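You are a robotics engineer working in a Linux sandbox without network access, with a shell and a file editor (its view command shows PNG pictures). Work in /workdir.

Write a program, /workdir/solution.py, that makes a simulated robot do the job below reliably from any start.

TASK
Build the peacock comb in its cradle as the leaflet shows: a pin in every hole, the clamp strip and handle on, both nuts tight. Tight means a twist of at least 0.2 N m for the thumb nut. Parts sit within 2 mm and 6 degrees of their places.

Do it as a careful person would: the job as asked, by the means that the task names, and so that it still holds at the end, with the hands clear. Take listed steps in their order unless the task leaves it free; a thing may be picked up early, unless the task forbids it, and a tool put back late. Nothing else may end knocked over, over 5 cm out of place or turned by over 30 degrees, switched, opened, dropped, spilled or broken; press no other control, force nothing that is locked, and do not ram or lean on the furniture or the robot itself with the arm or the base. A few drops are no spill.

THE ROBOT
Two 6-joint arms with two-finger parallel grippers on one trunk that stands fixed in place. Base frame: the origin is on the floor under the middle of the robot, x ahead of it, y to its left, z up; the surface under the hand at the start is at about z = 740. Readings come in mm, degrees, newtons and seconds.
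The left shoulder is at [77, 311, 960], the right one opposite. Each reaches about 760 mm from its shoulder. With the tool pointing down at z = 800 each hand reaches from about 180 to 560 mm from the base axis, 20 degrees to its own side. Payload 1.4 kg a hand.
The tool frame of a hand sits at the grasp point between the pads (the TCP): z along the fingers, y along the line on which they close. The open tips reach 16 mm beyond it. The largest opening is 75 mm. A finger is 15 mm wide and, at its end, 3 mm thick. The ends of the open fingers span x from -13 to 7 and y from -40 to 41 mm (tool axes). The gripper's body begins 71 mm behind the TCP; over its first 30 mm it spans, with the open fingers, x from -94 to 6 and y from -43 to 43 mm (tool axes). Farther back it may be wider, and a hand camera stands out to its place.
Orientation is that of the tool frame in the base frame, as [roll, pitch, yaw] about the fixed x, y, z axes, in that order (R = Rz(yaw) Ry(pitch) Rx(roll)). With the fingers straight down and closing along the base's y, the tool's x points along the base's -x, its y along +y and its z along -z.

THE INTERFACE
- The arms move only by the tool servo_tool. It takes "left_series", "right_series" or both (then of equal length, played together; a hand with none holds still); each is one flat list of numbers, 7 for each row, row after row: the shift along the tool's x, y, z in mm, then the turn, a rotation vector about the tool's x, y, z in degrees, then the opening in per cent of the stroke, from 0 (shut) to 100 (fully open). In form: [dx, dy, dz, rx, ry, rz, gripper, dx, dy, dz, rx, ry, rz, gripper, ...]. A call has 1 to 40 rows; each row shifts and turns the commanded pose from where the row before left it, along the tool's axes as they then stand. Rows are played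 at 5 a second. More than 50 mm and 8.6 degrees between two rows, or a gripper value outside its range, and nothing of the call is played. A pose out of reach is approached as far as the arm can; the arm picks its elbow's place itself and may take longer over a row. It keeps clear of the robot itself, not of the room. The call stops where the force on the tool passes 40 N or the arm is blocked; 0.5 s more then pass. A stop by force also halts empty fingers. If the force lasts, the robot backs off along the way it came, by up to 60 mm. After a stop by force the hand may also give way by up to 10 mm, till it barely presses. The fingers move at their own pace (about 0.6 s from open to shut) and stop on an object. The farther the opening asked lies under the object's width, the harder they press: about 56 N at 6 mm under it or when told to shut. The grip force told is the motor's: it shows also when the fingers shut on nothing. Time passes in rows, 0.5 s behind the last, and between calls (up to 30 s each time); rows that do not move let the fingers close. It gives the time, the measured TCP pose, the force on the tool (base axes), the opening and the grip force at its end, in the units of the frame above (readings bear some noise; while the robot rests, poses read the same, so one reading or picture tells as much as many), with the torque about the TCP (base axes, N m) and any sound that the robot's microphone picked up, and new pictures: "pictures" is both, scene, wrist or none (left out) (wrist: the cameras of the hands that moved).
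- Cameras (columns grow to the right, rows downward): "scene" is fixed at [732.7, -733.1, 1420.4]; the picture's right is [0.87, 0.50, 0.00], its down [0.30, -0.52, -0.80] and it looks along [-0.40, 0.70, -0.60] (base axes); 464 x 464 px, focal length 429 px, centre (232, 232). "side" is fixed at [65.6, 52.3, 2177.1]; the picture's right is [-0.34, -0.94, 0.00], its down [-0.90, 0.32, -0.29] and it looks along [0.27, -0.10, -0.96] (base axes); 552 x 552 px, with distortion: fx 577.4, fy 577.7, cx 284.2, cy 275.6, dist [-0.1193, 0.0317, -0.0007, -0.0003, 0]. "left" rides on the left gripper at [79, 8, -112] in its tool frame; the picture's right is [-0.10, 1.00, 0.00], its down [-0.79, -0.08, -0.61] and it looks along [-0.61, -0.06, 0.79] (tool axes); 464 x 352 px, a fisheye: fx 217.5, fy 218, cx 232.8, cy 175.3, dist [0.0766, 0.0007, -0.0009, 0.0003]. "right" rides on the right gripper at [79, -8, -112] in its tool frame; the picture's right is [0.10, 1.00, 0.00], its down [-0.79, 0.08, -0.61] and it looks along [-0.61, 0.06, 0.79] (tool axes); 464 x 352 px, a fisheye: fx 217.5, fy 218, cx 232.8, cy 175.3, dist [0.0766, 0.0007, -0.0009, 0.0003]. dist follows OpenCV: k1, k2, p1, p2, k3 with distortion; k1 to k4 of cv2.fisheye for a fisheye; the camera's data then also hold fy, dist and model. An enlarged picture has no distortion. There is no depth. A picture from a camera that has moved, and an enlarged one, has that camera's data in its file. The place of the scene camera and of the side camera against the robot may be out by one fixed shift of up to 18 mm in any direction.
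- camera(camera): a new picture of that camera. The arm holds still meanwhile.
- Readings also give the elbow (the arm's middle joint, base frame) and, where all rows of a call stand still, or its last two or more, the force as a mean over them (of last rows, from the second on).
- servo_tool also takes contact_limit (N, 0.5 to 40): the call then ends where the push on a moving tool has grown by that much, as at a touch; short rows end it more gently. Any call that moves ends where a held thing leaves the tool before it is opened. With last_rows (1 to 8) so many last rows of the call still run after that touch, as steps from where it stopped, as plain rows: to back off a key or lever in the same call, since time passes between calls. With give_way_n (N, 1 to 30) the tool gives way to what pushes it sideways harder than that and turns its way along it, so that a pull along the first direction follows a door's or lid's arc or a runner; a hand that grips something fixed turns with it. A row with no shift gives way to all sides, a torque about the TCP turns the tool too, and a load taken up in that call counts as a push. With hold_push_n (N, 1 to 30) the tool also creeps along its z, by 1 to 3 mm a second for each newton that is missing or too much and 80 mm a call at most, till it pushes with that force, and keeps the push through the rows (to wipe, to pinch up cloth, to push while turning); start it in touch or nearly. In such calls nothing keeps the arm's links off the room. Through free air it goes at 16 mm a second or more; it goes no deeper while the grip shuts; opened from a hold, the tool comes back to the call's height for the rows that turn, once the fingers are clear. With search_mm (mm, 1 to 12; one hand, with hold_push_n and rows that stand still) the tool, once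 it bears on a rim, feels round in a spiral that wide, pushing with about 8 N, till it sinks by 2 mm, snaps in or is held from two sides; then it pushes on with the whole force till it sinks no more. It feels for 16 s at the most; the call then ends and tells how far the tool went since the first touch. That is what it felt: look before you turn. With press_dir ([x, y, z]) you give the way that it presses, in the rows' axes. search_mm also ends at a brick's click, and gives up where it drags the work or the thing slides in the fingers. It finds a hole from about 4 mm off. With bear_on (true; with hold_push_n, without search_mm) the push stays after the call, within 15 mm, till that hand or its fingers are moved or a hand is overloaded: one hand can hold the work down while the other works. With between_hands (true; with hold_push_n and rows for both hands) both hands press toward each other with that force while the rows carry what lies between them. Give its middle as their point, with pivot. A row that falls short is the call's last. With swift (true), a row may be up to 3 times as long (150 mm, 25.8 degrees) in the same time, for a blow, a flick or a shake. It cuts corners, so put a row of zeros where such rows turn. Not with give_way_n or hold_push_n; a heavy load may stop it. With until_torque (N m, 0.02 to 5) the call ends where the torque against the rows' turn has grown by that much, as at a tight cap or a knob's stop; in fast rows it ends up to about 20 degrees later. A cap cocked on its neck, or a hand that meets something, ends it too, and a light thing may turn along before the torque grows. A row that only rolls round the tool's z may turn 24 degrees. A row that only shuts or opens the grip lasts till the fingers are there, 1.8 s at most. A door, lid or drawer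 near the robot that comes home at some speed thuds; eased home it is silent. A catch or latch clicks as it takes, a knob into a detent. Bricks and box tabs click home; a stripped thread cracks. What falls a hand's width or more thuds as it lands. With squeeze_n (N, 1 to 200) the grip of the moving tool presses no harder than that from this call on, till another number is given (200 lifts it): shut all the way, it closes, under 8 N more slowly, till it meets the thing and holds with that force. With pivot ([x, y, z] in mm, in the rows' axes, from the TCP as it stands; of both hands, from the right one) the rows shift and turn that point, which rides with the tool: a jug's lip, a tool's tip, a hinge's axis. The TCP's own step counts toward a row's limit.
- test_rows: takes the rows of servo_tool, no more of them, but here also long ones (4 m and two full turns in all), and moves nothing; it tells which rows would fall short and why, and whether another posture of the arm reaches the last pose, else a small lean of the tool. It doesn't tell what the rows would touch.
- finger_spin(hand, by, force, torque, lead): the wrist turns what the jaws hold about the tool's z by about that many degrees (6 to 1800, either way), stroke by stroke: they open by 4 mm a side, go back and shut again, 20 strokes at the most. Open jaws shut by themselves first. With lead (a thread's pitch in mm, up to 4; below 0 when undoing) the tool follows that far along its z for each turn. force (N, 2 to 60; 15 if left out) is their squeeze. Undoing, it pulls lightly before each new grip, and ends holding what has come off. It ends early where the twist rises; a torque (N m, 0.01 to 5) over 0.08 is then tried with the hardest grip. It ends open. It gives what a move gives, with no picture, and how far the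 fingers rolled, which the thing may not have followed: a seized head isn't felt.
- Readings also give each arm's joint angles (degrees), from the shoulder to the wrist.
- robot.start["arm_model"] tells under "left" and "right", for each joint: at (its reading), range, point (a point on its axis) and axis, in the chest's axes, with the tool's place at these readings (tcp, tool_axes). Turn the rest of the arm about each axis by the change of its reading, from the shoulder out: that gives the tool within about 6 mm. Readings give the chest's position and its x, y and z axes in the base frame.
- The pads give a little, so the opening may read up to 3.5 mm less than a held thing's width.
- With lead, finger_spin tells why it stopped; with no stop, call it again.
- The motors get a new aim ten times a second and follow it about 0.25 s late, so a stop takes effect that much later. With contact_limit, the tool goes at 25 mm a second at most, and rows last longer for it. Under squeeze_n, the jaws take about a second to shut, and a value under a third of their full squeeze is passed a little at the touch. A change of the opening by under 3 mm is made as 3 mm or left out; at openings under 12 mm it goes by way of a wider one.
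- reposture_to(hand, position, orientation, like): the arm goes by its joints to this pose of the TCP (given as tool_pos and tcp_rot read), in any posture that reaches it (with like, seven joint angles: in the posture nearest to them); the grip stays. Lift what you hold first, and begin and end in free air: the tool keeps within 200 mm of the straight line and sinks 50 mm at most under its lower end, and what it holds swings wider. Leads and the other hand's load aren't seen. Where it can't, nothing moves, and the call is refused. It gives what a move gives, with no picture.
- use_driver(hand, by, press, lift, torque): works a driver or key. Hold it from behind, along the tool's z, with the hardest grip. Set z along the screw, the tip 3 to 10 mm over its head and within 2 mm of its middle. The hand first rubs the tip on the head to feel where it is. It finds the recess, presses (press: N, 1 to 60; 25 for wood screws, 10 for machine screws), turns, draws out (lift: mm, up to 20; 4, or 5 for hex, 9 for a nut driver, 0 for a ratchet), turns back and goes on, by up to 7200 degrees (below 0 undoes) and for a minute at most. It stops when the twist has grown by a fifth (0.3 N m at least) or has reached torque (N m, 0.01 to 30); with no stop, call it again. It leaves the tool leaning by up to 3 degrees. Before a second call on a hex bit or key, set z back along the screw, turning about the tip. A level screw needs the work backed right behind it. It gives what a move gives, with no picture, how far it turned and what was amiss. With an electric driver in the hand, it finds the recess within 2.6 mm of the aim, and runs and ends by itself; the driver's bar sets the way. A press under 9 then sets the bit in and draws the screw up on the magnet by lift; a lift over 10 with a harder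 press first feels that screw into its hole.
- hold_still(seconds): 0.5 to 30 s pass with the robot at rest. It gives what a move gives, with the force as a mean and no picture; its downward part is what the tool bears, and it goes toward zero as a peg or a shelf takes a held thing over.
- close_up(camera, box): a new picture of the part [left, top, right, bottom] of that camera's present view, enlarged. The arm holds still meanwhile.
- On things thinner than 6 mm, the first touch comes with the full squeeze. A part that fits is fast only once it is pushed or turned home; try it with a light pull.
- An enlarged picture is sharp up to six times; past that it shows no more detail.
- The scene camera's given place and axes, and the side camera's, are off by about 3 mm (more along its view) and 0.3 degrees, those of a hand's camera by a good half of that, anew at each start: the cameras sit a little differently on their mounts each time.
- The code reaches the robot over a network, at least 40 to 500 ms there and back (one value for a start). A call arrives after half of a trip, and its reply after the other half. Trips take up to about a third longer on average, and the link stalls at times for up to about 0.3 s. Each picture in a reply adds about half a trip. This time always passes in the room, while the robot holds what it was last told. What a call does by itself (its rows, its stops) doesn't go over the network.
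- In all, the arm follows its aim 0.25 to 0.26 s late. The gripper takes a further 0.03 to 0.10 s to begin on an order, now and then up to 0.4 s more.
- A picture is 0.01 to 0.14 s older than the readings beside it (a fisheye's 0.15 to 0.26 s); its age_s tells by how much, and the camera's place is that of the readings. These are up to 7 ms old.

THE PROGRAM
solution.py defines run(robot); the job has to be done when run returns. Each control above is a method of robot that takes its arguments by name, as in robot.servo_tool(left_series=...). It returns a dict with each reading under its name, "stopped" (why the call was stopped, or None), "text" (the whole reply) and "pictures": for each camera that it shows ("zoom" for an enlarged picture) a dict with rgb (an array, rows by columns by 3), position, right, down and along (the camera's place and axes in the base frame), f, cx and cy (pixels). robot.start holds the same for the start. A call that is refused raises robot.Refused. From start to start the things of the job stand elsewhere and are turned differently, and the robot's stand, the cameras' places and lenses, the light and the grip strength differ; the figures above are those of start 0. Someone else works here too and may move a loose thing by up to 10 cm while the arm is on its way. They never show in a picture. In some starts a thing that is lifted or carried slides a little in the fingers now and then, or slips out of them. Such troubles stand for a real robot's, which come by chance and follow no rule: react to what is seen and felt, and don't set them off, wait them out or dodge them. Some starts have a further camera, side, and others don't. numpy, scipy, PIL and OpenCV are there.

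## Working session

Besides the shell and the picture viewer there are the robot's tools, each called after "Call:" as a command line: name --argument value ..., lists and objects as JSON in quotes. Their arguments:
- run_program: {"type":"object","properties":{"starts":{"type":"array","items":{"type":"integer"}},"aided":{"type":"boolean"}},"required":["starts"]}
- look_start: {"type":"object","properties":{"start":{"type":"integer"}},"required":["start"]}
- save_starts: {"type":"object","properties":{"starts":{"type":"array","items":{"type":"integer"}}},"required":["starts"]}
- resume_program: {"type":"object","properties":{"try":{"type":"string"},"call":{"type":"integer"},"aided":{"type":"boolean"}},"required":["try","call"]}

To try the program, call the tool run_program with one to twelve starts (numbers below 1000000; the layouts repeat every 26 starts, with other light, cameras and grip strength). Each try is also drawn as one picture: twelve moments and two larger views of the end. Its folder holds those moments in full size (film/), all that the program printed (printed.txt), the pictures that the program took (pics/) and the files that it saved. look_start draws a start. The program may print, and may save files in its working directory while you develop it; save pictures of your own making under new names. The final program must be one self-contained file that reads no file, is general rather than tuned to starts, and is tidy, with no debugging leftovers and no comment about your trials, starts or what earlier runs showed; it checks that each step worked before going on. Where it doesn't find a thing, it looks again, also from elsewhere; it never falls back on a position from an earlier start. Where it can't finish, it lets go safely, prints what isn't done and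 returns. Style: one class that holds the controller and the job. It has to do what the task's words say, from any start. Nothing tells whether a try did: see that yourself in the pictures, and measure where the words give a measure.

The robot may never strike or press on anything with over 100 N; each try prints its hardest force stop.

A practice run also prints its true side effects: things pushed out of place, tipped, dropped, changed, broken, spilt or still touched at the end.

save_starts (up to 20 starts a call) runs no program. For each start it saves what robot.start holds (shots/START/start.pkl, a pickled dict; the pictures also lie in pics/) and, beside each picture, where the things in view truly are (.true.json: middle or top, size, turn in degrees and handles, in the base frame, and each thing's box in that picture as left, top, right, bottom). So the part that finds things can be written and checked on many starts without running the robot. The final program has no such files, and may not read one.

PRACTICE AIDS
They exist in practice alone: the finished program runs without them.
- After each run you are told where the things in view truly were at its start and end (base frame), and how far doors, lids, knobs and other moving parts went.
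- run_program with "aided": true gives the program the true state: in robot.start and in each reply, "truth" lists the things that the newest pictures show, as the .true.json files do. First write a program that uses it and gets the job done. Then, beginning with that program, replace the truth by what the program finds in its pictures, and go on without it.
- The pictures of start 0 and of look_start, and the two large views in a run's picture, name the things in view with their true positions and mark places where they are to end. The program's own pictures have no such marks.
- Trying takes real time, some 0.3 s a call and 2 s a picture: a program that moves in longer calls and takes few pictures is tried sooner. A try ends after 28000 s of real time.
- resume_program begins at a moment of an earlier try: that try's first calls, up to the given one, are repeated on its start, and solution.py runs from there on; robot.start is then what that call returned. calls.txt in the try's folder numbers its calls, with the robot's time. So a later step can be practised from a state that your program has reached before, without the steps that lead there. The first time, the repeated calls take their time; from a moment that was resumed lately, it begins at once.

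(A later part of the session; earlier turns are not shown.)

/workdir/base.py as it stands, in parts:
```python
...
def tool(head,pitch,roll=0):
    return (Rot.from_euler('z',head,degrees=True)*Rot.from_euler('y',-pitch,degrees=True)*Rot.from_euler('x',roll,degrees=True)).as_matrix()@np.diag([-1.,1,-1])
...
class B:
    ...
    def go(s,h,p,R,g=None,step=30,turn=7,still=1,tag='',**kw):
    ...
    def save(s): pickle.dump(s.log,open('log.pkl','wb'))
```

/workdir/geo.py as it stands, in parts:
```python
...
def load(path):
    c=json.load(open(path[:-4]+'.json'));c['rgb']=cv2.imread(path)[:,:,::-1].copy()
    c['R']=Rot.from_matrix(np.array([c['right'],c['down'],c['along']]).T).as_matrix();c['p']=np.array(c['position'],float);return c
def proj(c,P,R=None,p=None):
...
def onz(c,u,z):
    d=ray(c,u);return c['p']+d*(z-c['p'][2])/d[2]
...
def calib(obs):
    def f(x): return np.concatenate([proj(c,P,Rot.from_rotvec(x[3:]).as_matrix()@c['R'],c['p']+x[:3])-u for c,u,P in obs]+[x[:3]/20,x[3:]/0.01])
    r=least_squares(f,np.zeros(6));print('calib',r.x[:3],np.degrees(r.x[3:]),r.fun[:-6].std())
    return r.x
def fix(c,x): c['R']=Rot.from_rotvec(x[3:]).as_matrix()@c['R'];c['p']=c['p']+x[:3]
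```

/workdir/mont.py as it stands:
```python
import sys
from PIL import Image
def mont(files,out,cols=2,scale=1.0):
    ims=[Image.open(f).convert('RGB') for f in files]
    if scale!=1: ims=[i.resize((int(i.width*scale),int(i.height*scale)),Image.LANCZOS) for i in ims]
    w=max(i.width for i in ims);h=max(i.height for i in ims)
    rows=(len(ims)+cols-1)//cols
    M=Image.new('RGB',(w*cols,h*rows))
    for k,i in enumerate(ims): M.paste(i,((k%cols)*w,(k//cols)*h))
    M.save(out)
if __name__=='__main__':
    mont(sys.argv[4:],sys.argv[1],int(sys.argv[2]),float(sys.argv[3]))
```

View /workdir/tmp/a.png

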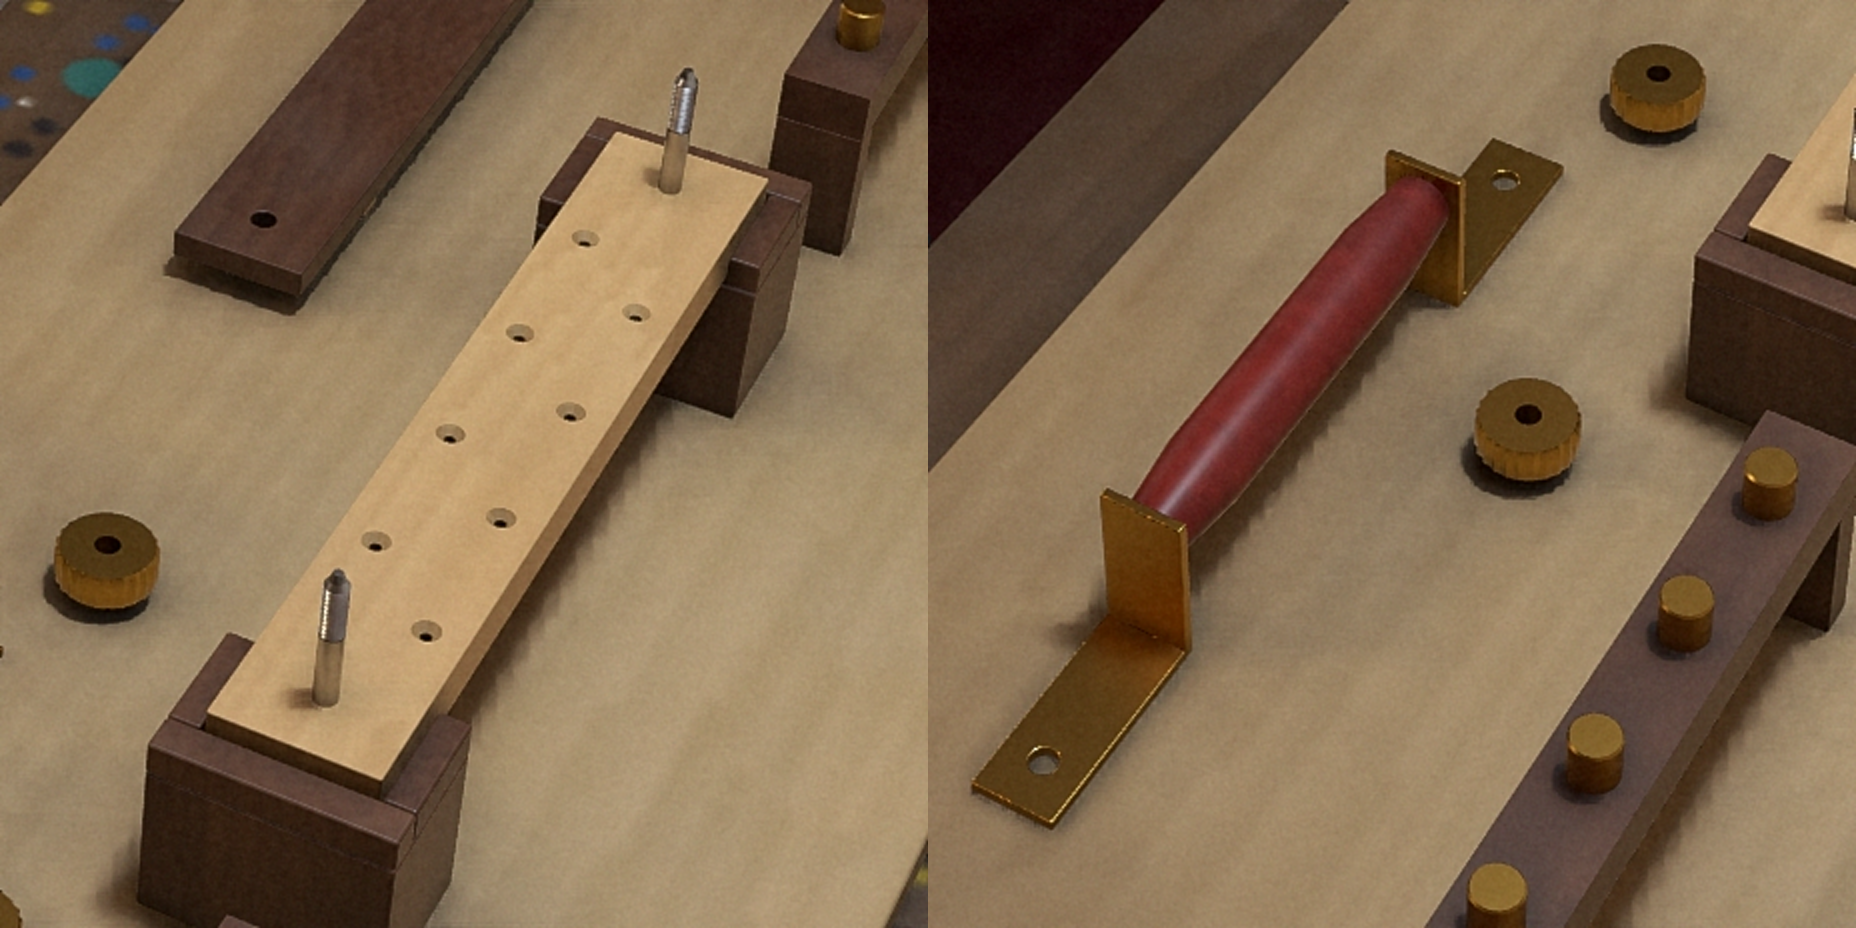

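```bash
cd /workdir; cat base.py > solution.py; cat >> solution.py <<'EOF'
def run(robot):
    b=B(robot)
    y0=[t for t in robot.start['truth'] if t['name']=='clamp strip'][0]['centre'][1]-200
    home={h:b.cmd[h] for h in b.cmd}
    b.go('left',[280,450,1010],tool(0,0));b.go('right',[280,-450,1010],tool(0,0))
    for h,sg in (('right',-1),('left',1)):
        def rad(p): return np.degrees(np.arctan2(p[1]-300*sg,p[0]-60))
        P=[]
        for p,a,dh in [((450,y0+sg*260,930),20,0),((531,y0+sg*326,880),30,0),((531,y0+sg*326,850),30,0),((531,y0+sg*200,850),30,0),((531,y0+sg*200,880),30,0),
                  ((505,y0+sg*60,880),35,0),((521,y0+sg*11,890),35,0),((521,y0+sg*11,865),35,0),((511,y0+sg*108,890),25,0),((511,y0+sg*108,885),25,50),((511,y0+sg*108,885),25,-50),
                  ((505,y0+sg*30,890),40,None),((406,y0+sg*220,900),35,None),((406,y0+sg*220,840),35,None),((406,y0+sg*220,840),15,None),((400,y0+sg*100,840),15,0),((330,y0+sg*100,830),0,0),((340,y0+sg*250,840),10,30),((300,y0+sg*150,950),-10,0),((420,y0+sg*260,980),10,0)]:
            hd=-90*sg if dh is None else rad(p)+dh
            b.go(h,p,tool(hd,a),g=40,pictures='wrist',still=2)
        if h=='right' and 'side' in robot.start['pictures']:
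            c=robot.start['pictures']['scene'];p=np.array([400,-200,950.])
            d=p-c['position'];d/=np.linalg.norm(d)
            y=d;x=np.cross(y,[0,0,-1]);x/=np.linalg.norm(x);z=np.cross(x,y)
            if y0==-20 and c['position'][0]>700:
                b.go(h,p,np.array([x,y,z]).T,g=0,pictures='scene')
                X=p-c['position'];u=np.array([X@c['right'],X@c['down']])/(X@c['along'])*c['f']+232
                robot.close_up(camera='scene',box=[int(u[0]-70),int(u[1]-110),int(u[0]+70),int(u[1]+30)])
                robot.close_up(camera='scene',box=[int(u[0]-38),int(u[1]-60),int(u[0]+38),int(u[1]+16)])
        b.go(h,[280,450*sg,1010],tool(0,0))
    b.save()
EOF
```

```text
(no output)
```

Call:
run_program --starts '[0,5,9]' --aided true

```text
start 0: the program ran to its end; ended at 111 s after 47 calls; force stops 0; side effects: none; picture: runs/005_start0/film.png
truly, at the start (base frame, mm): comb pin middle [531.0, 180.0, 788.0], turned -90.0 degrees; comb pin middle [531.0, 222.0, 788.0], turned -90.0 degrees; comb pin middle [531.0, 264.0, 788.0], turned -90.0 degrees; comb pin middle [531.0, 306.0, 788.0], turned -90.0 degrees; comb pin middle [531.0, -220.0, 788.0], turned -90.0 degrees; comb pin middle [531.0, -262.0, 788.0], turned -90.0 degrees; comb pin middle [531.0, -304.0, 788.0], turned -90.0 degrees; comb pin middle [531.0, -346.0, 788.0], turned -90.0 degrees; clamp strip middle [406.0, 180.0, 765.0], turned -90.0 degrees; comb handle middle [406.0, -220.0, 775.0], turned -90.0 degrees; thumb nut middle [428.0, -66.0, 760.0], turned 125.0 degrees; thumb nut middle [456.0, -192.0, 760.0], turned -65.0 degrees
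truly, at the end (base frame, mm): comb pin middle [531.0, 180.0, 788.0], turned -90.0 degrees; comb pin middle [531.0, 222.0, 788.0], turned -90.0 degrees; comb pin middle [531.0, 264.0, 788.0], turned -90.0 degrees; comb pin middle [531.0, 306.0, 788.0], turned -90.0 degrees; comb pin middle [531.0, -220.0, 788.0], turned -90.0 degrees; comb pin middle [531.0, -262.0, 788.0], turned -90.0 degrees; comb pin middle [531.0, -304.0, 788.0], turned -90.0 degrees; comb pin middle [531.0, -346.0, 788.0], turned -90.0 degrees; clamp strip middle [406.0, 180.0, 765.0], turned -90.0 degrees; comb handle middle [406.0, -220.0, 775.0], turned -90.0 degrees; thumb nut middle [428.0, -66.0, 760.0], turned 125.0 degrees; thumb nut middle [456.0, -192.0, 760.0], turned -65.0 degrees
ap 29.7 
 left t 64.7 cmd [531. 306. 880.] err [-4.1 -3.   1.7] [-0.    0.3  -0.73] F [-2.2, -0.3, -0.5] [-0.02, 0.0, -0.05] gap 29.7 
 left t 66.2 cmd [531. 306. 850.] err [ 1.9 -2.6  8.1] [ 0.01 -0.8  -0.73] F [0.3, 0.3, 1.2] [-0.01, 0.03, 0.0] gap 29.7 
 left t 68.6 cmd [531. 180. 850.] err [ 0.1 -0.6  4. ] [-0.53 -0.69 -0.11] F [-2.6, 1.2, 2.1] [-0.01, 0.01, 0.03] gap 29.7 
 left t 70.1 cmd [531. 180. 880.] err [ -3.5   0.5 -12.4] [-0.02  1.35 -0.1 ] F [0.5, 0.1, -0.9] [-0.03, -0.04, -0.03] gap 29.7 
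 left t 72.5 cmd [505.  40. 880.] err [-2.4  2.1  4.1] [-0.18  0.34  0.17] F [-2.3, 1.6, 0.0] [0.0, 0.08, 0.02] gap 29.7 
 left t 74.3 cmd [521.  -9. 890.] err [0.8 1.1 5.3] [-0.71 -0.49  0.2 ] F [-4.4, 2.1, -0.9] [-0.04, -0.03, 0.03] gap 29.7 
 left t 75.8 cmd [521.  -9. 865.] err [ 2.1 -0.2 10.4] [-0.77 -0.57  0.2 ] F [-0.3, 0.3, 0.6] [-0.01, 0.04, 0.06] gap 29.7 
 left t 78.0 cmd [511.  88. 890.] err [-0.4 -1.6 -9.1] [ 0.26  0.76 -0.26] F [2.2, -1.0, -0.8] [-0.02, -0.03, 0.03] gap 29.7 
 left t 81.0 cmd [511.  88. 885.] err [-0.3  1.   3.7] [-0.58 -0.27 -0.52] F [-4.9, 3.6, -1.4] [-0.05, -0.04, -0.05] gap 29.7 
 left t 85.4 cmd [511.  88. 885.] err [-0.4 -0.2  2.8] [ 0.18 -0.7   0.21] F [-4.3, 1.5, -1.6] [0.03, -0.03, 0.04] gap 29.7 
 left t 87.5 cmd [505.  10. 890.] err [-1.   4.6  3.2] [0.7  0.08 0.84] F [-2.6, 1.6, 0.6] [0.04, 0.05, 0.01] gap 29.7 
 left t 90.5 cmd [406. 200. 900.] err [ 1.  -0.7 -3.2] [-0.1   0.41  0.11] F [3.9, -0.2, 0.4] [-0.03, 0.06, -0.02] gap 29.7 
 left t 92.3 cmd [406. 200. 840.] err [ 1.3 -0.4  5.7] [-0.2  -0.57  0.2 ] F [-2.1, -0.8, 1.0] [0.0, 0.03, 0.05] gap 29.7 
 left t 94.2 cmd [406. 200. 840.] err [0.1 0.2 1.7] [-0.7  -0.58 -0.04] F [-2.5, 1.8, 1.3] [0.0, -0.03, -0.07] gap 29.7 
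 left t 97.4 cmd [400.  80. 840.] err [-0.4  1.   1.5] [-0.57  0.01 -0.23] F [-1.6, 0.9, -0.2] [-0.06, 0.01, -0.02] gap 29.7 
 left t 99.4 cmd [330.  80. 830.] err [-0.4  0.8  2.4] [-0.63 -0.13 -0.23] F [-0.4, 1.0, 1.2] [-0.05, 0.03, -0.02] gap 29.7 
 left t 102.3 cmd [340. 230. 840.] err [-1.3 -1.8 -1.8] [-0.27  0.96 -0.66] F [2.2, -1.3, 0.0] [-0.03, 0.01, -0.01] gap 29.7 
 left t 105.2 cmd [300. 130. 950.] err [0.1 1.7 0.8] [ 0.25 -0.67  0.51] F [-1.9, 2.1, -1.2] [0.03, -0.05, 0.01] gap 29.7 
 left t 107.8 cmd [420. 240. 980.] err [-3.7  1.9 -4.2] [ 0.7   1.2  -0.26] F [-1.5, -0.2, -1.8] [0.03, 0.0, -0.02] gap 29.7 
 left t 110.8 cmd [ 280.  450. 1010.] err [ 0.7 -1.  -4. ] [-0.5  0.6  0.4] F [-0.9, -1.3, -1.0] [-0.03, -0.02, 0.06] gap 29.7

start 5: the program ran to its end; ended at 110 s after 44 calls; force stops 0; side effects: none; picture: runs/005_start5/film.png
truly, at the start (base frame, mm): comb pin middle [531.0, 130.0, 788.0], turned -90.0 degrees; comb pin middle [531.0, 172.0, 788.0], turned -90.0 degrees; comb pin middle [531.0, 214.0, 788.0], turned -90.0 degrees; comb pin middle [531.0, 256.0, 788.0], turned -90.0 degrees; comb pin middle [531.0, -270.0, 788.0], turned -90.0 degrees; comb pin middle [531.0, -312.0, 788.0], turned -90.0 degrees; comb pin middle [531.0, -354.0, 788.0], turned -90.0 degrees; comb pin middle [531.0, -396.0, 788.0], turned -90.0 degrees; clamp strip middle [406.0, 130.0, 765.0], turned -90.0 degrees; comb handle middle [336.0, -291.0, 770.0], turned -109.0 degrees; thumb nut middle [315.0, 63.0, 753.0], turned 90.0 degrees; thumb nut middle [469.0, 118.0, 760.0], turned -108.0 degrees; comb bar middle [511.0, -70.0, 821.0], turned -90.0 degrees; kit board middle [481.0, -70.0, 773.0], turned -90.0 degrees
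truly, at the end (base frame, mm): comb pin middle [531.0, 130.0, 788.0], turned -90.0 degrees; comb pin middle [531.0, 172.0, 788.0], turned -90.0 degrees; comb pin middle [531.0, 214.0, 788.0], turned -90.0 degrees; comb pin middle [531.0, 256.0, 788.0], turned -90.0 degrees; comb pin middle [531.0, -270.0, 788.0], turned -90.0 degrees; comb pin middle [531.0, -312.0, 788.0], turned -90.0 degrees; comb pin middle [531.0, -354.0, 788.0], turned -90.0 degrees; comb pin middle [531.0, -396.0, 788.0], turned -90.0 degrees; clamp strip middle [406.0, 130.0, 765.0], turned -90.0 degrees; comb handle middle [336.0, -291.0, 770.0], turned -109.0 degrees; thumb nut middle [315.0, 63.0, 753.0], turned 90.0 degrees; thumb nut middle [469.0, 118.0, 760.0], turned -108.0 degrees
.06, -0.04] gap 29.6 
 left t 63.5 cmd [531. 256. 880.] err [-1.3 -3.7  8.3] [-0.08 -0.8  -0.46] F [0.4, -0.5, 2.5] [0.01, 0.04, -0.01] gap 29.6 
 left t 65.0 cmd [531. 256. 850.] err [-0.7 -3.4  7.2] [-0.06 -0.6  -0.46] F [-0.4, -0.7, 1.2] [0.0, 0.04, 0.03] gap 29.6 
 left t 67.5 cmd [531. 130. 850.] err [-1.5  0.3  1.4] [-0.48 -0.57 -0.11] F [-3.7, 0.6, 0.5] [-0.03, -0.01, 0.0] gap 29.6 
 left t 69.1 cmd [531. 130. 880.] err [ -4.2   1.8 -14.4] [ 0.26  1.5  -0.1 ] F [0.8, 0.1, -2.1] [-0.02, -0.02, -0.04] gap 29.6 
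 left t 71.6 cmd [505. -10. 880.] err [-2.2  3.9  2.5] [-0.16  0.35  0.13] F [-3.0, 1.6, 0.4] [-0.02, 0.05, 0.01] gap 29.6 
 left t 73.4 cmd [521. -59. 890.] err [-0.5  1.9  6.7] [-0.62 -0.4   0.14] F [-4.7, 4.5, -0.8] [-0.04, 0.0, 0.02] gap 29.6 
 left t 75.0 cmd [521. -59. 865.] err [ 2.2 -0.4 11.6] [-0.87 -0.72  0.13] F [1.8, 0.0, 1.2] [0.02, 0.03, 0.01] gap 29.6 
 left t 77.2 cmd [511.  38. 890.] err [ 0.4 -3.6 -5.2] [-0.05 -0.09 -0.35] F [3.0, -2.2, 0.0] [-0.02, -0.04, 0.01] gap 29.6 
 left t 80.2 cmd [511.  38. 885.] err [0.3 1.6 3.3] [-0.46 -0.06 -0.26] F [-5.0, 4.4, -1.0] [-0.06, 0.01, -0.03] gap 29.6 
 left t 84.5 cmd [511.  38. 885.] err [-1.6 -1.8  4. ] [-0.15 -0.3   0.08] F [-6.0, 1.8, -0.5] [-0.02, -0.01, 0.05] gap 29.6 
 left t 86.5 cmd [505. -40. 890.] err [0.3 2.2 4.6] [ 0.1  -0.31  0.46] F [-2.2, 1.5, -0.6] [0.04, 0.03, 0.01] gap 29.6 
 left t 89.5 cmd [406. 150. 900.] err [ 2.5 -1.3 -4.3] [0.2 0.  0.3] F [3.6, -2.3, 0.3] [0.03, -0.04, 0.06] gap 29.6 
 left t 91.3 cmd [406. 150. 840.] err [ 1.5 -1.   4.8] [ 0.1  -0.41  0.29] F [1.0, -0.6, 2.0] [0.07, 0.05, 0.01] gap 29.6 
 left t 93.3 cmd [406. 150. 840.] err [-0.6  1.3  0.4] [-0.5  -0.38 -0.29] F [-2.4, 0.9, 0.6] [0.0, 0.0, 0.01] gap 29.6 
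 left t 96.4 cmd [400.  30. 840.] err [-0.6  1.4  2.8] [-0.48 -0.13 -0.22] F [-2.1, 3.2, 1.0] [-0.06, -0.04, -0.04] gap 29.6 
 left t 98.4 cmd [330.  30. 830.] err [0.2 2.  2.6] [-0.28 -0.14 -0.2 ] F [-1.1, 2.3, 0.3] [-0.04, -0.05, 0.0] gap 29.6 
 left t 101.4 cmd [340. 180. 840.] err [-1.3 -0.7 -2.6] [ 0.13  0.62 -0.67] F [2.4, -0.9, -0.1] [-0.06, 0.01, -0.04] gap 29.6 
 left t 104.4 cmd [300.  80. 950.] err [-0.3  3.1  2. ] [ 0.09 -0.49  0.54] F [-1.1, 2.0, -0.9] [-0.03, -0.09, 0.0] gap 29.6 
 left t 107.0 cmd [420. 190. 980.] err [-2.2 -0.6 -7.7] [0.59 1.6  0.01] F [0.1, -0.1, -0.9] [0.02, -0.02, -0.03] gap 29.6 
 left t 110.2 cmd [ 280.  450. 1010.] err [-0.9 -2.2  0.3] [-0.3 -0.4 -0. ] F [-3.6, -1.8, -1.9] [0.01, -0.04, 0.04] gap 29.6

start 9: the program ran to its end; ended at 93 s after 44 calls; force stops 0; side effects: none; picture: runs/005_start9/film.png
truly, at the start (base frame, mm): comb pin middle [531.0, 280.0, 788.0], turned -90.0 degrees; comb pin middle [531.0, 322.0, 788.0], turned -90.0 degrees; comb pin middle [531.0, 364.0, 788.0], turned -90.0 degrees; comb pin middle [531.0, 406.0, 788.0], turned -90.0 degrees; comb pin middle [531.0, -120.0, 788.0], turned -90.0 degrees; comb pin middle [531.0, -162.0, 788.0], turned -90.0 degrees; comb pin middle [531.0, -204.0, 788.0], turned -90.0 degrees; comb pin middle [531.0, -246.0, 788.0], turned -90.0 degrees; clamp strip middle [406.0, 280.0, 765.0], turned -90.0 degrees; comb handle middle [445.0, -235.0, 775.0], turned -87.0 degrees; thumb nut middle [336.0, 314.0, 760.0], turned -117.0 degrees; thumb nut middle [317.0, 79.0, 747.0], turned -85.0 degrees; comb bar middle [511.0, 80.0, 821.0], turned -90.0 degrees; kit board middle [481.0, 80.0, 773.0], turned -90.0 degrees
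truly, at the end (base frame, mm): comb pin middle [531.0, 280.0, 788.0], turned -90.0 degrees; comb pin middle [531.0, 322.0, 788.0], turned -90.0 degrees; comb pin middle [531.0, 364.0, 788.0], turned -90.0 degrees; comb pin middle [531.0, 406.0, 788.0], turned -90.0 degrees; comb pin middle [531.0, -120.0, 788.0], turned -90.0 degrees; comb pin middle [531.0, -162.0, 788.0], turned -90.0 degrees; comb pin middle [531.0, -204.0, 788.0], turned -90.0 degrees; comb pin middle [531.0, -246.0, 788.0], turned -90.0 degrees; clamp strip middle [406.0, 280.0, 765.0], turned -90.0 degrees; comb handle middle [445.0, -235.0, 775.0], turned -87.0 degrees; thumb nut middle [336.0, 314.0, 760.0], turned -117.0 degrees; thumb nut middle [317.0, 79.0, 747.0], turned -85.0 degrees
4 
 left t 53.9 cmd [531. 406. 880.] err [-2.6 -2.5  1.6] [ 0.13  0.23 -0.68] F [-3.6, -1.2, -1.4] [0.01, 0.07, -0.01] gap 30.4 
 left t 55.0 cmd [531. 406. 850.] err [ 2.7 -1.3  8. ] [ 0.44 -0.82 -0.63] F [-0.7, -0.5, 2.5] [0.01, 0.02, -0.04] gap 30.4 
 left t 57.0 cmd [531. 280. 850.] err [-1.2  2.9 -7. ] [ 0.04  1.   -0.07] F [1.9, 0.2, 0.4] [0.02, 0.0, -0.03] gap 30.4 
 left t 58.2 cmd [531. 280. 880.] err [-2.3  2.7 -9.5] [ 0.05  1.1  -0.07] F [-0.9, 0.5, -1.2] [0.03, -0.02, -0.03] gap 30.4 
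 left t 60.2 cmd [505. 140. 880.] err [-1.6 -1.1 -4.9] [ 0.35  0.72 -0.47] F [2.9, -1.6, -0.3] [0.0, 0.08, -0.06] gap 30.4 
 left t 61.6 cmd [521.  91. 890.] err [-0.4  1.7  3.9] [-0.22 -0.67 -0.05] F [-3.1, 1.8, -0.9] [0.0, -0.04, -0.07] gap 30.4 
 left t 62.8 cmd [521.  91. 865.] err [1.2 0.7 8.1] [-0.3  -0.85 -0.05] F [1.6, 0.6, 1.1] [0.03, 0.06, -0.01] gap 30.4 
 left t 64.6 cmd [511. 188. 890.] err [ -2.7  -0.3 -10.1] [ 0.31  0.85 -0.21] F [0.3, -0.4, -1.7] [0.02, -0.03, 0.0] gap 30.4 
 left t 67.2 cmd [511. 188. 885.] err [-1.3  0.5  2.1] [-0.4  -0.53 -0.45] F [-3.9, 1.8, -0.4] [-0.04, -0.04, -0.03] gap 30.4 
 left t 71.1 cmd [511. 188. 885.] err [-1.5 -0.5  1.9] [ 0.41 -0.61  0.18] F [-3.2, 0.3, -0.8] [0.05, -0.03, 0.06] gap 30.4 
 left t 73.1 cmd [505. 110. 890.] err [-0.2  3.2  2.2] [ 0.6  -0.61  0.71] F [-5.4, 0.1, -0.4] [0.07, -0.01, 0.07] gap 30.4 
 left t 75.7 cmd [406. 300. 900.] err [ 3.  -2.1 -2. ] [-0.5   0.16  0.28] F [4.2, 0.2, -0.6] [-0.02, 0.0, 0.01] gap 30.4 
 left t 77.1 cmd [406. 300. 840.] err [ 3.  -1.7  4.6] [-0.5  -0.49  0.25] F [0.4, -0.6, 1.3] [-0.06, 0.05, 0.03] gap 30.4 
 left t 78.7 cmd [406. 300. 840.] err [ 0.2  0.2 -2.1] [-0.5   0.58 -0.36] F [1.8, 1.2, -0.8] [-0.03, -0.03, -0.04] gap 30.4 
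 left t 81.9 cmd [400. 180. 840.] err [-3.2  1.6 -0.4] [-0.33  0.22 -0.36] F [-1.9, 2.1, -0.6] [-0.01, 0.03, -0.04] gap 30.4 
 left t 83.5 cmd [330. 180. 830.] err [ 6.3 -1.4  2.6] [-0.66 -1.24  0.06] F [0.5, 0.4, 1.6] [-0.01, -0.04, -0.02] gap 30.4 
 left t 86.2 cmd [340. 330. 840.] err [-1.1 -1.6 -2.4] [-0.43  0.43 -0.73] F [2.0, 0.3, -1.1] [-0.04, 0.02, -0.04] gap 30.4 
 left t 88.8 cmd [300. 230. 950.] err [ 0.1  1.9 -0.7] [ 0.46 -0.55  0.66] F [-2.9, 0.8, 0.0] [0.02, -0.02, 0.02] gap 30.4 
 left t 91.1 cmd [420. 340. 980.] err [-3.8 -1.1 -0.6] [ 0.36  0.34 -0.77] F [-2.0, -0.9, -1.8] [0.01, 0.07, -0.02] gap 30.4 
 left t 93.3 cmd [ 280.  450. 1010.] err [ 4.2  0.3 -3.6] [-0.1 -0.3  0.1] F [0.3, -0.2, -0.6] [-0.01, -0.04, 0.01] gap 30.4
```

```bash
cd /workdir; P=runs/005_start0/pics; python3 mont.py tmp/a.png 3 1.3 $(ls $P/*scene.png | tail -1) $P/*zoom.png;  P=runs/005_start5/pics; python3 mont.py tmp/b.png 4 1 $(ls $P/*right.png | tail -20)
```

```text
(no output)
```

View /workdir/tmp/a.png

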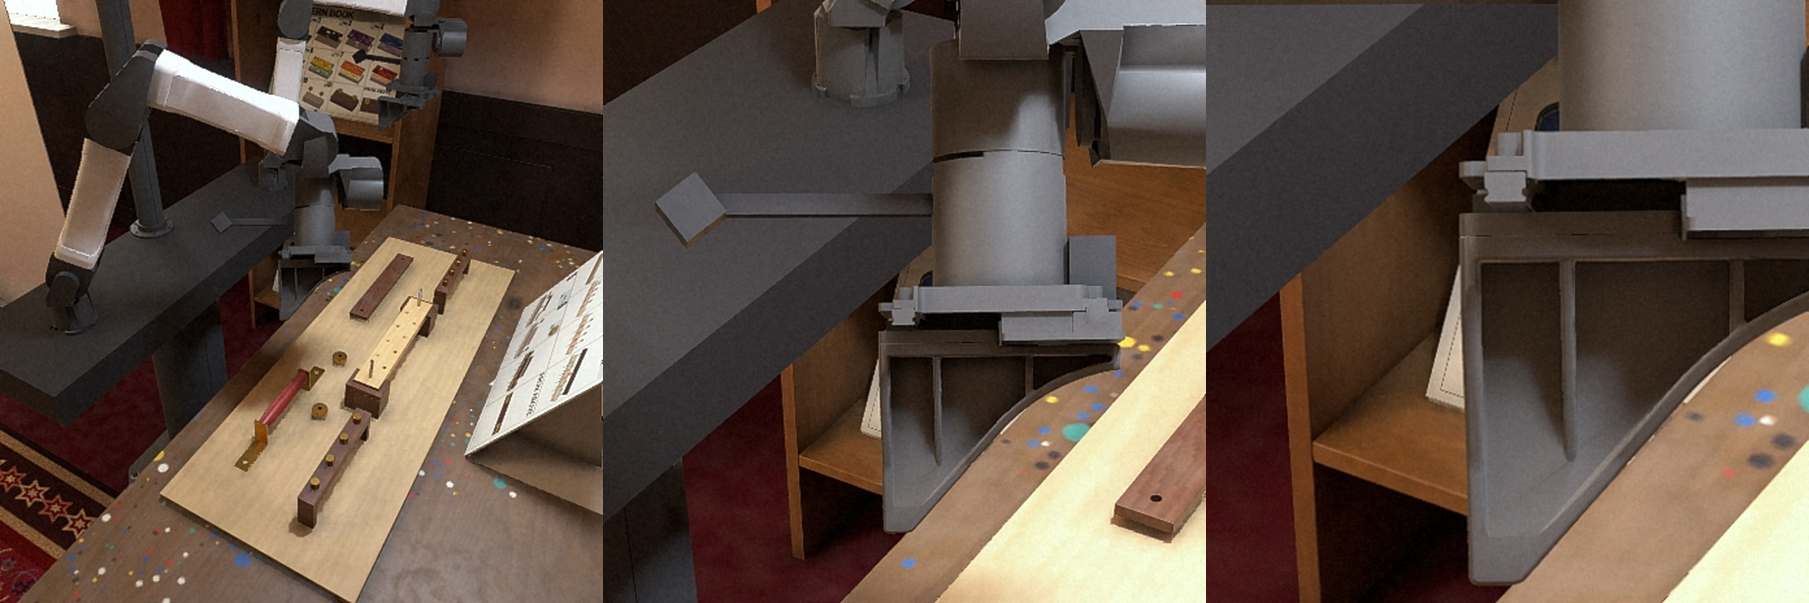

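View /workdir/tmp/b.png

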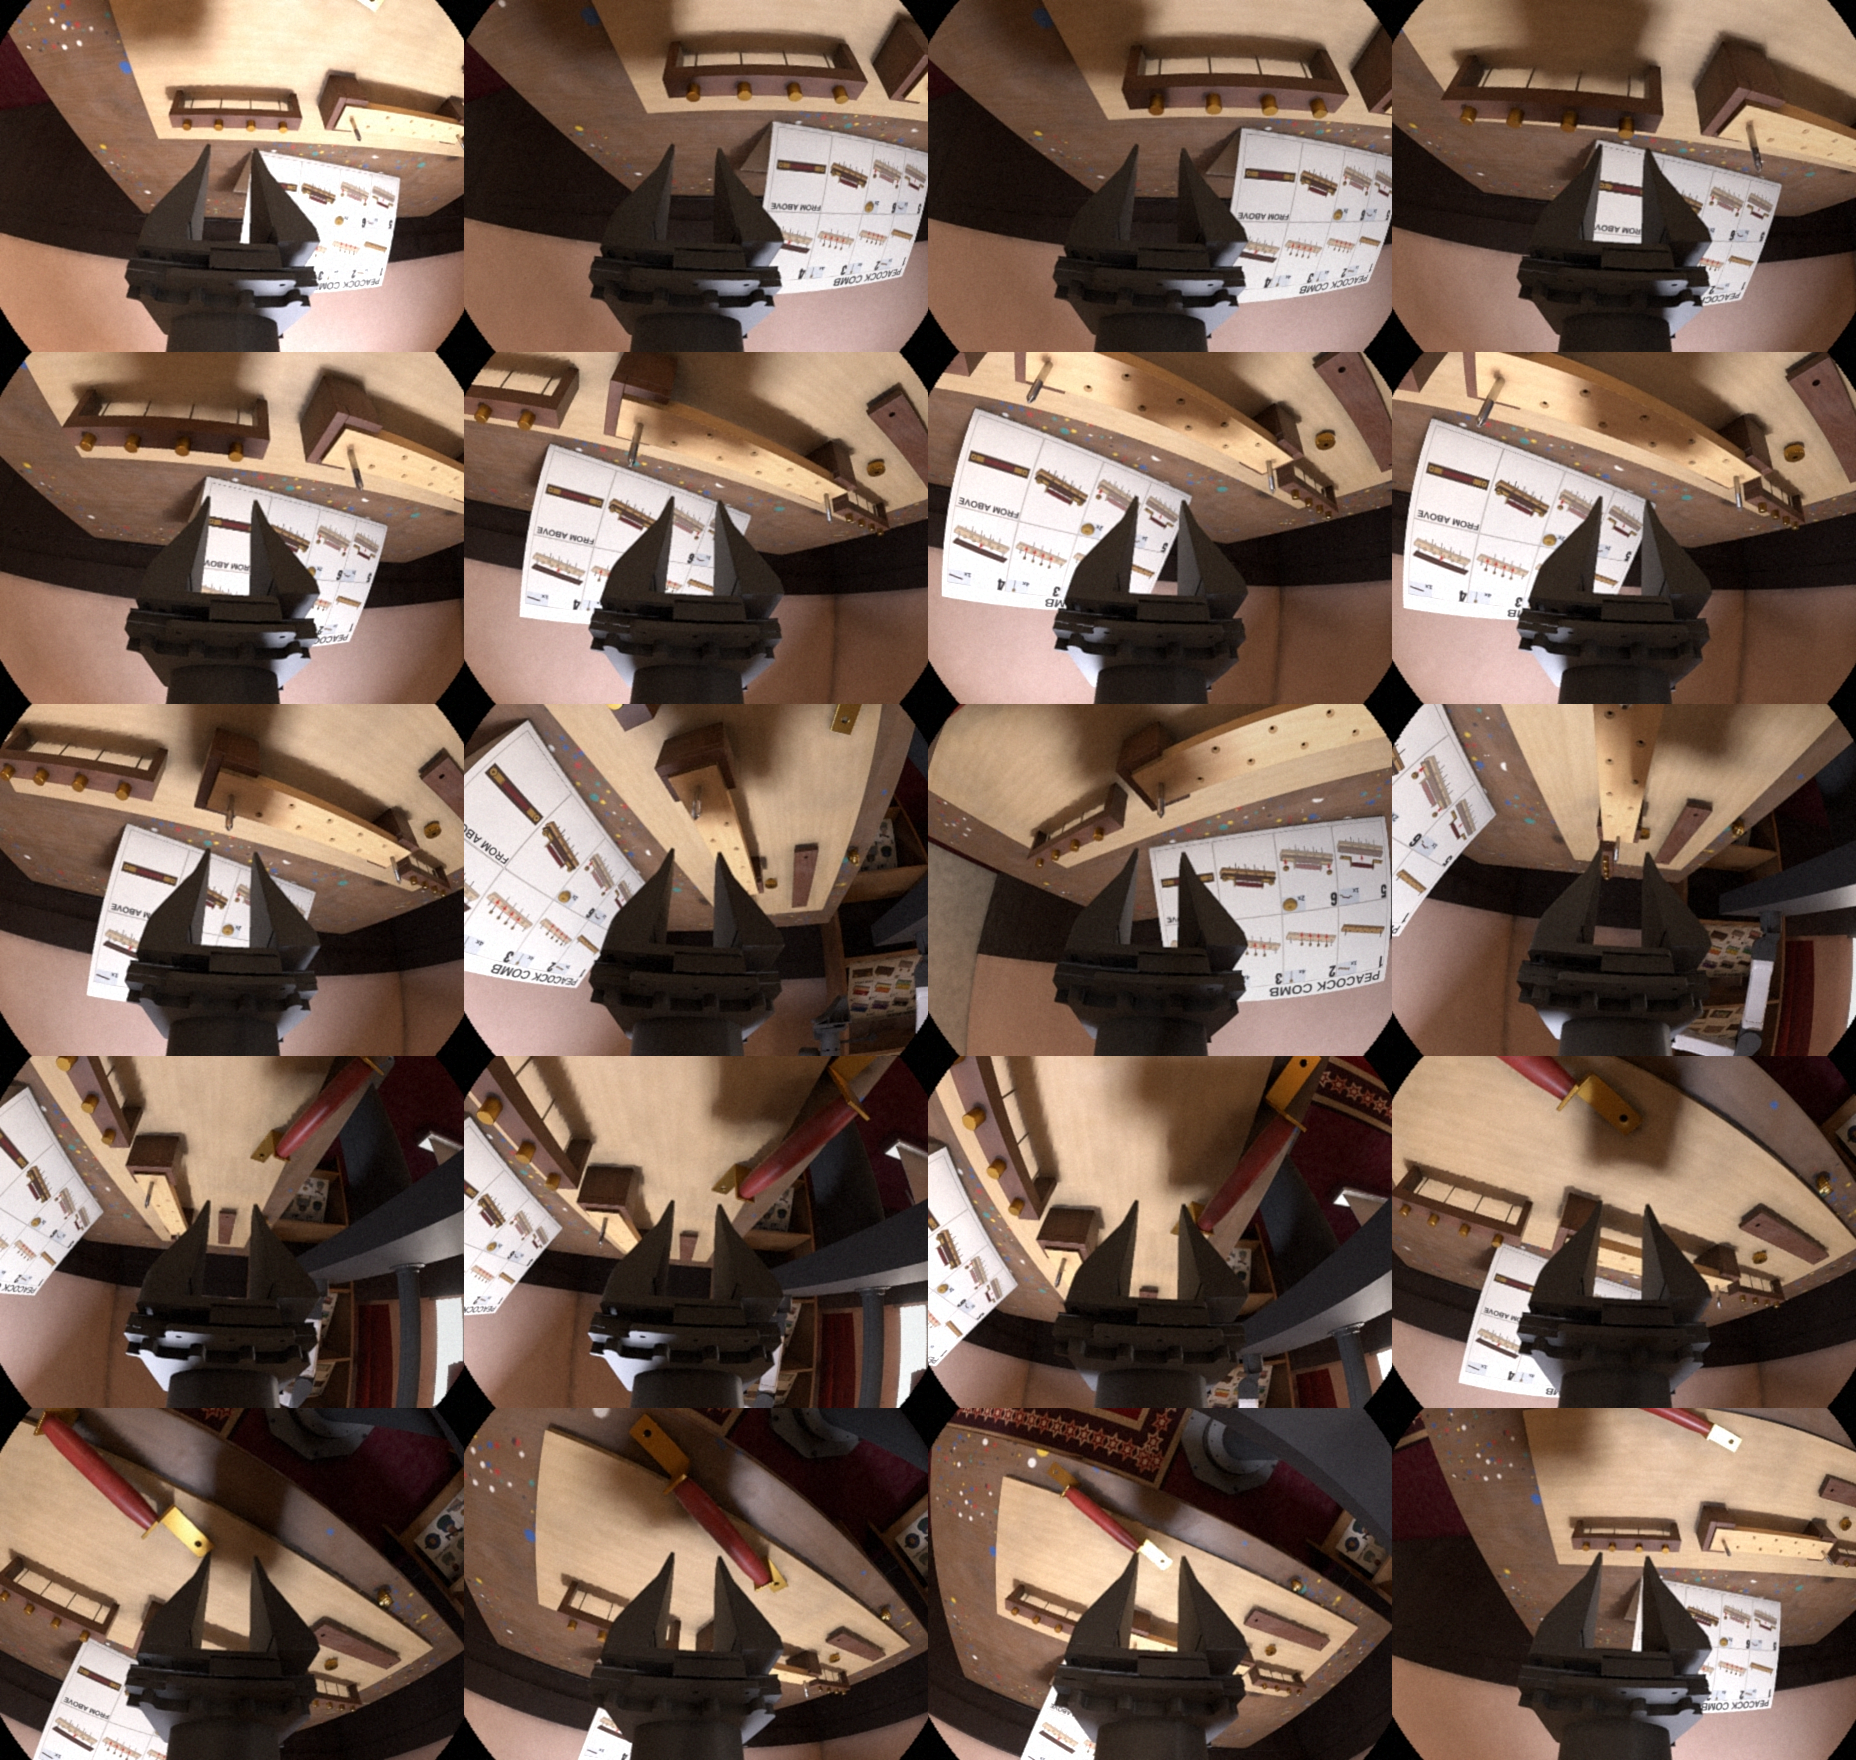

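```bash
cd /workdir
cat > tmp/m2.py <<'EOF'
import sys;sys.path.insert(0,'.')
from geo import *
import pickle
C=pickle.load(open('tmp/C.pkl','rb'))
O=np.array([511,-20,0])
for i in (9,10): print(C[i]['p'])
# recalibrate on exact features
def U(i,x,y): return (C[i],np.array([(x-(928 if i==10 else 0))/2-.25,y/2-.25],float))
sc=[(*U(9,208,712),O+(-21,-125,807)),(*U(9,381,782),O+(21,-125,807)),(*U(9,768,180),O+(21,125,807)),(*U(9,616,131),O+(-21,125,807)),
(*U(9,376,541),O+(-11,-55,807)),(*U(9,426,631),O+(11,-77,807)),(*U(9,585,239),O+(-11,77,807)),(*U(9,636,312),O+(11,55,807)),(*U(9,175,235),(387,55,769)),(*U(9,302,275),(425,55,769)),
(*U(10,1771,466),(531,-220,819)),(*U(10,1686,595),(531,-262,819)),(*U(10,1595,735),(531,-304,819)),(*U(10,1497,887),(531,-346,819)),(*U(10,1044,760),(406,-328,756)),(*U(10,1505,180),(406,-112,756))]
x=calib(sc)
for i in (9,10,11): fix(C[i],x)
for z in (801,803,805):
  print(z,[onz(*U(9,*u),z)-O for u in [(150,744),(398,846),(470,722),(232,634),(598,118),(811,183),(757,266),(538,199)]])
print('foot',[onz(*U(9,*u),753)-O for u in [(138,897),(732,416),(838,255)]])
print('795',[onz(*U(9,*u),795)-O for u in [(146,768),(396,868),(753,292)]])
def vert(i,u,P):
    zs=np.arange(740,860,.1);pr=proj(C[i],np.c_[np.tile(P,(len(zs),1)),zs]);k=np.linalg.norm(pr-U(i,*u)[1],axis=1);return zs[k.argmin()],k.min()
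print('stud',[vert(9,u,(511,-128)) for u in [(338,571),(336,585),(332,636),(326,700)]])
print('rack',[onz(*U(9,*u),807)-O for u in [(785,72),(870,97)]],[onz(*U(9,*u),753)-O for u in [(838,255),(853,232)]],vert(9,(863,140),(543,156)))
H=np.array([406,-220,0])
print('handle',[onz(*U(10,*u),756)-H for u in [(973,783),(1051,820),(1186,652),(1107,617),(1495,140),(1563,164)]],[onz(*U(10,*u),797)-H for u in [(1101,495),(1182,530),(1188,523),(1386,155),(1461,182)]])
pickle.dump(C,open('tmp/C2.pkl','wb'))
EOF
python3 tmp/m2.py
```

```text
[ 740.51 -729.53 1412.13]
[ 740.51 -729.53 1412.13]
calib [-3.67 -1.42 12.32] [-0.38 -0.64  0.05] 0.9175273092944783
801 [array([ -30.09, -133.46,  801.  ]), array([  29.56, -134.93,  801.  ]), array([ 28.48, -92.5 , 801.  ]), array([-29.41, -92.76, 801.  ]), array([-29.84, 136.75, 801.  ]), array([ 29.12, 136.57, 801.  ]), array([ 28.68,  95.86, 801.  ]), array([-30.34,  95.16, 801.  ])]
803 [array([ -29.27, -135.31,  803.  ]), array([  30.19, -136.78,  803.  ]), array([ 29.12, -94.49, 803.  ]), array([-28.59, -94.74, 803.  ]), array([-29.02, 134.03, 803.  ]), array([ 29.75, 133.86, 803.  ]), array([ 29.31,  93.27, 803.  ]), array([-29.52,  92.58, 803.  ])]
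805 [array([ -28.45, -137.17,  805.  ]), array([  30.82, -138.63,  805.  ]), array([ 29.75, -96.47, 805.  ]), array([-27.77, -96.72, 805.  ]), array([-28.2 , 131.31, 805.  ]), array([ 30.38, 131.14, 805.  ]), array([ 29.95,  90.68, 805.  ]), array([-28.7 ,  89.99, 805.  ])]
foot [array([ -30.58, -134.22,  753.  ]), array([ 29.17,  93.76, 753.  ]), array([ 31.2 , 173.58, 753.  ])]
795 [array([ -30.04, -135.03,  795.  ]), array([  29.87, -135.55,  795.  ]), array([ 29.51,  92.81, 795.  ])]
stud [(np.float64(845.500000000024), np.float64(0.5832474805982301)), (np.float64(841.400000000023), np.float64(0.23740709936046403)), (np.float64(826.5000000000197), np.float64(0.5737875780186583)), (np.float64(807.2000000000153), np.float64(0.5238992813585938))]
rack [array([  8.68, 173.1 , 807.  ]), array([ 32.2 , 173.03, 807.  ])] [array([ 31.2 , 173.58, 753.  ]), array([ 31.47, 185.65, 753.  ])] (np.float64(790.8000000000116), np.float64(0.43846158641792293))
handle [array([ -10.87, -120.07,  756.  ]), array([   9.87, -119.64,  756.  ]), array([ 10.73, -65.85, 756.  ]), array([-10.85, -66.34, 756.  ]), array([-10.07, 120.43, 756.  ]), array([ 10.25, 121.17, 756.  ])] [array([-10.51, -65.14, 797.  ]), array([ 11.06, -64.74, 797.  ]), array([ 11.13, -62.35, 797.  ]), array([-10.39,  63.4 , 797.  ]), array([ 10.81,  64.16, 797.  ])]
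```

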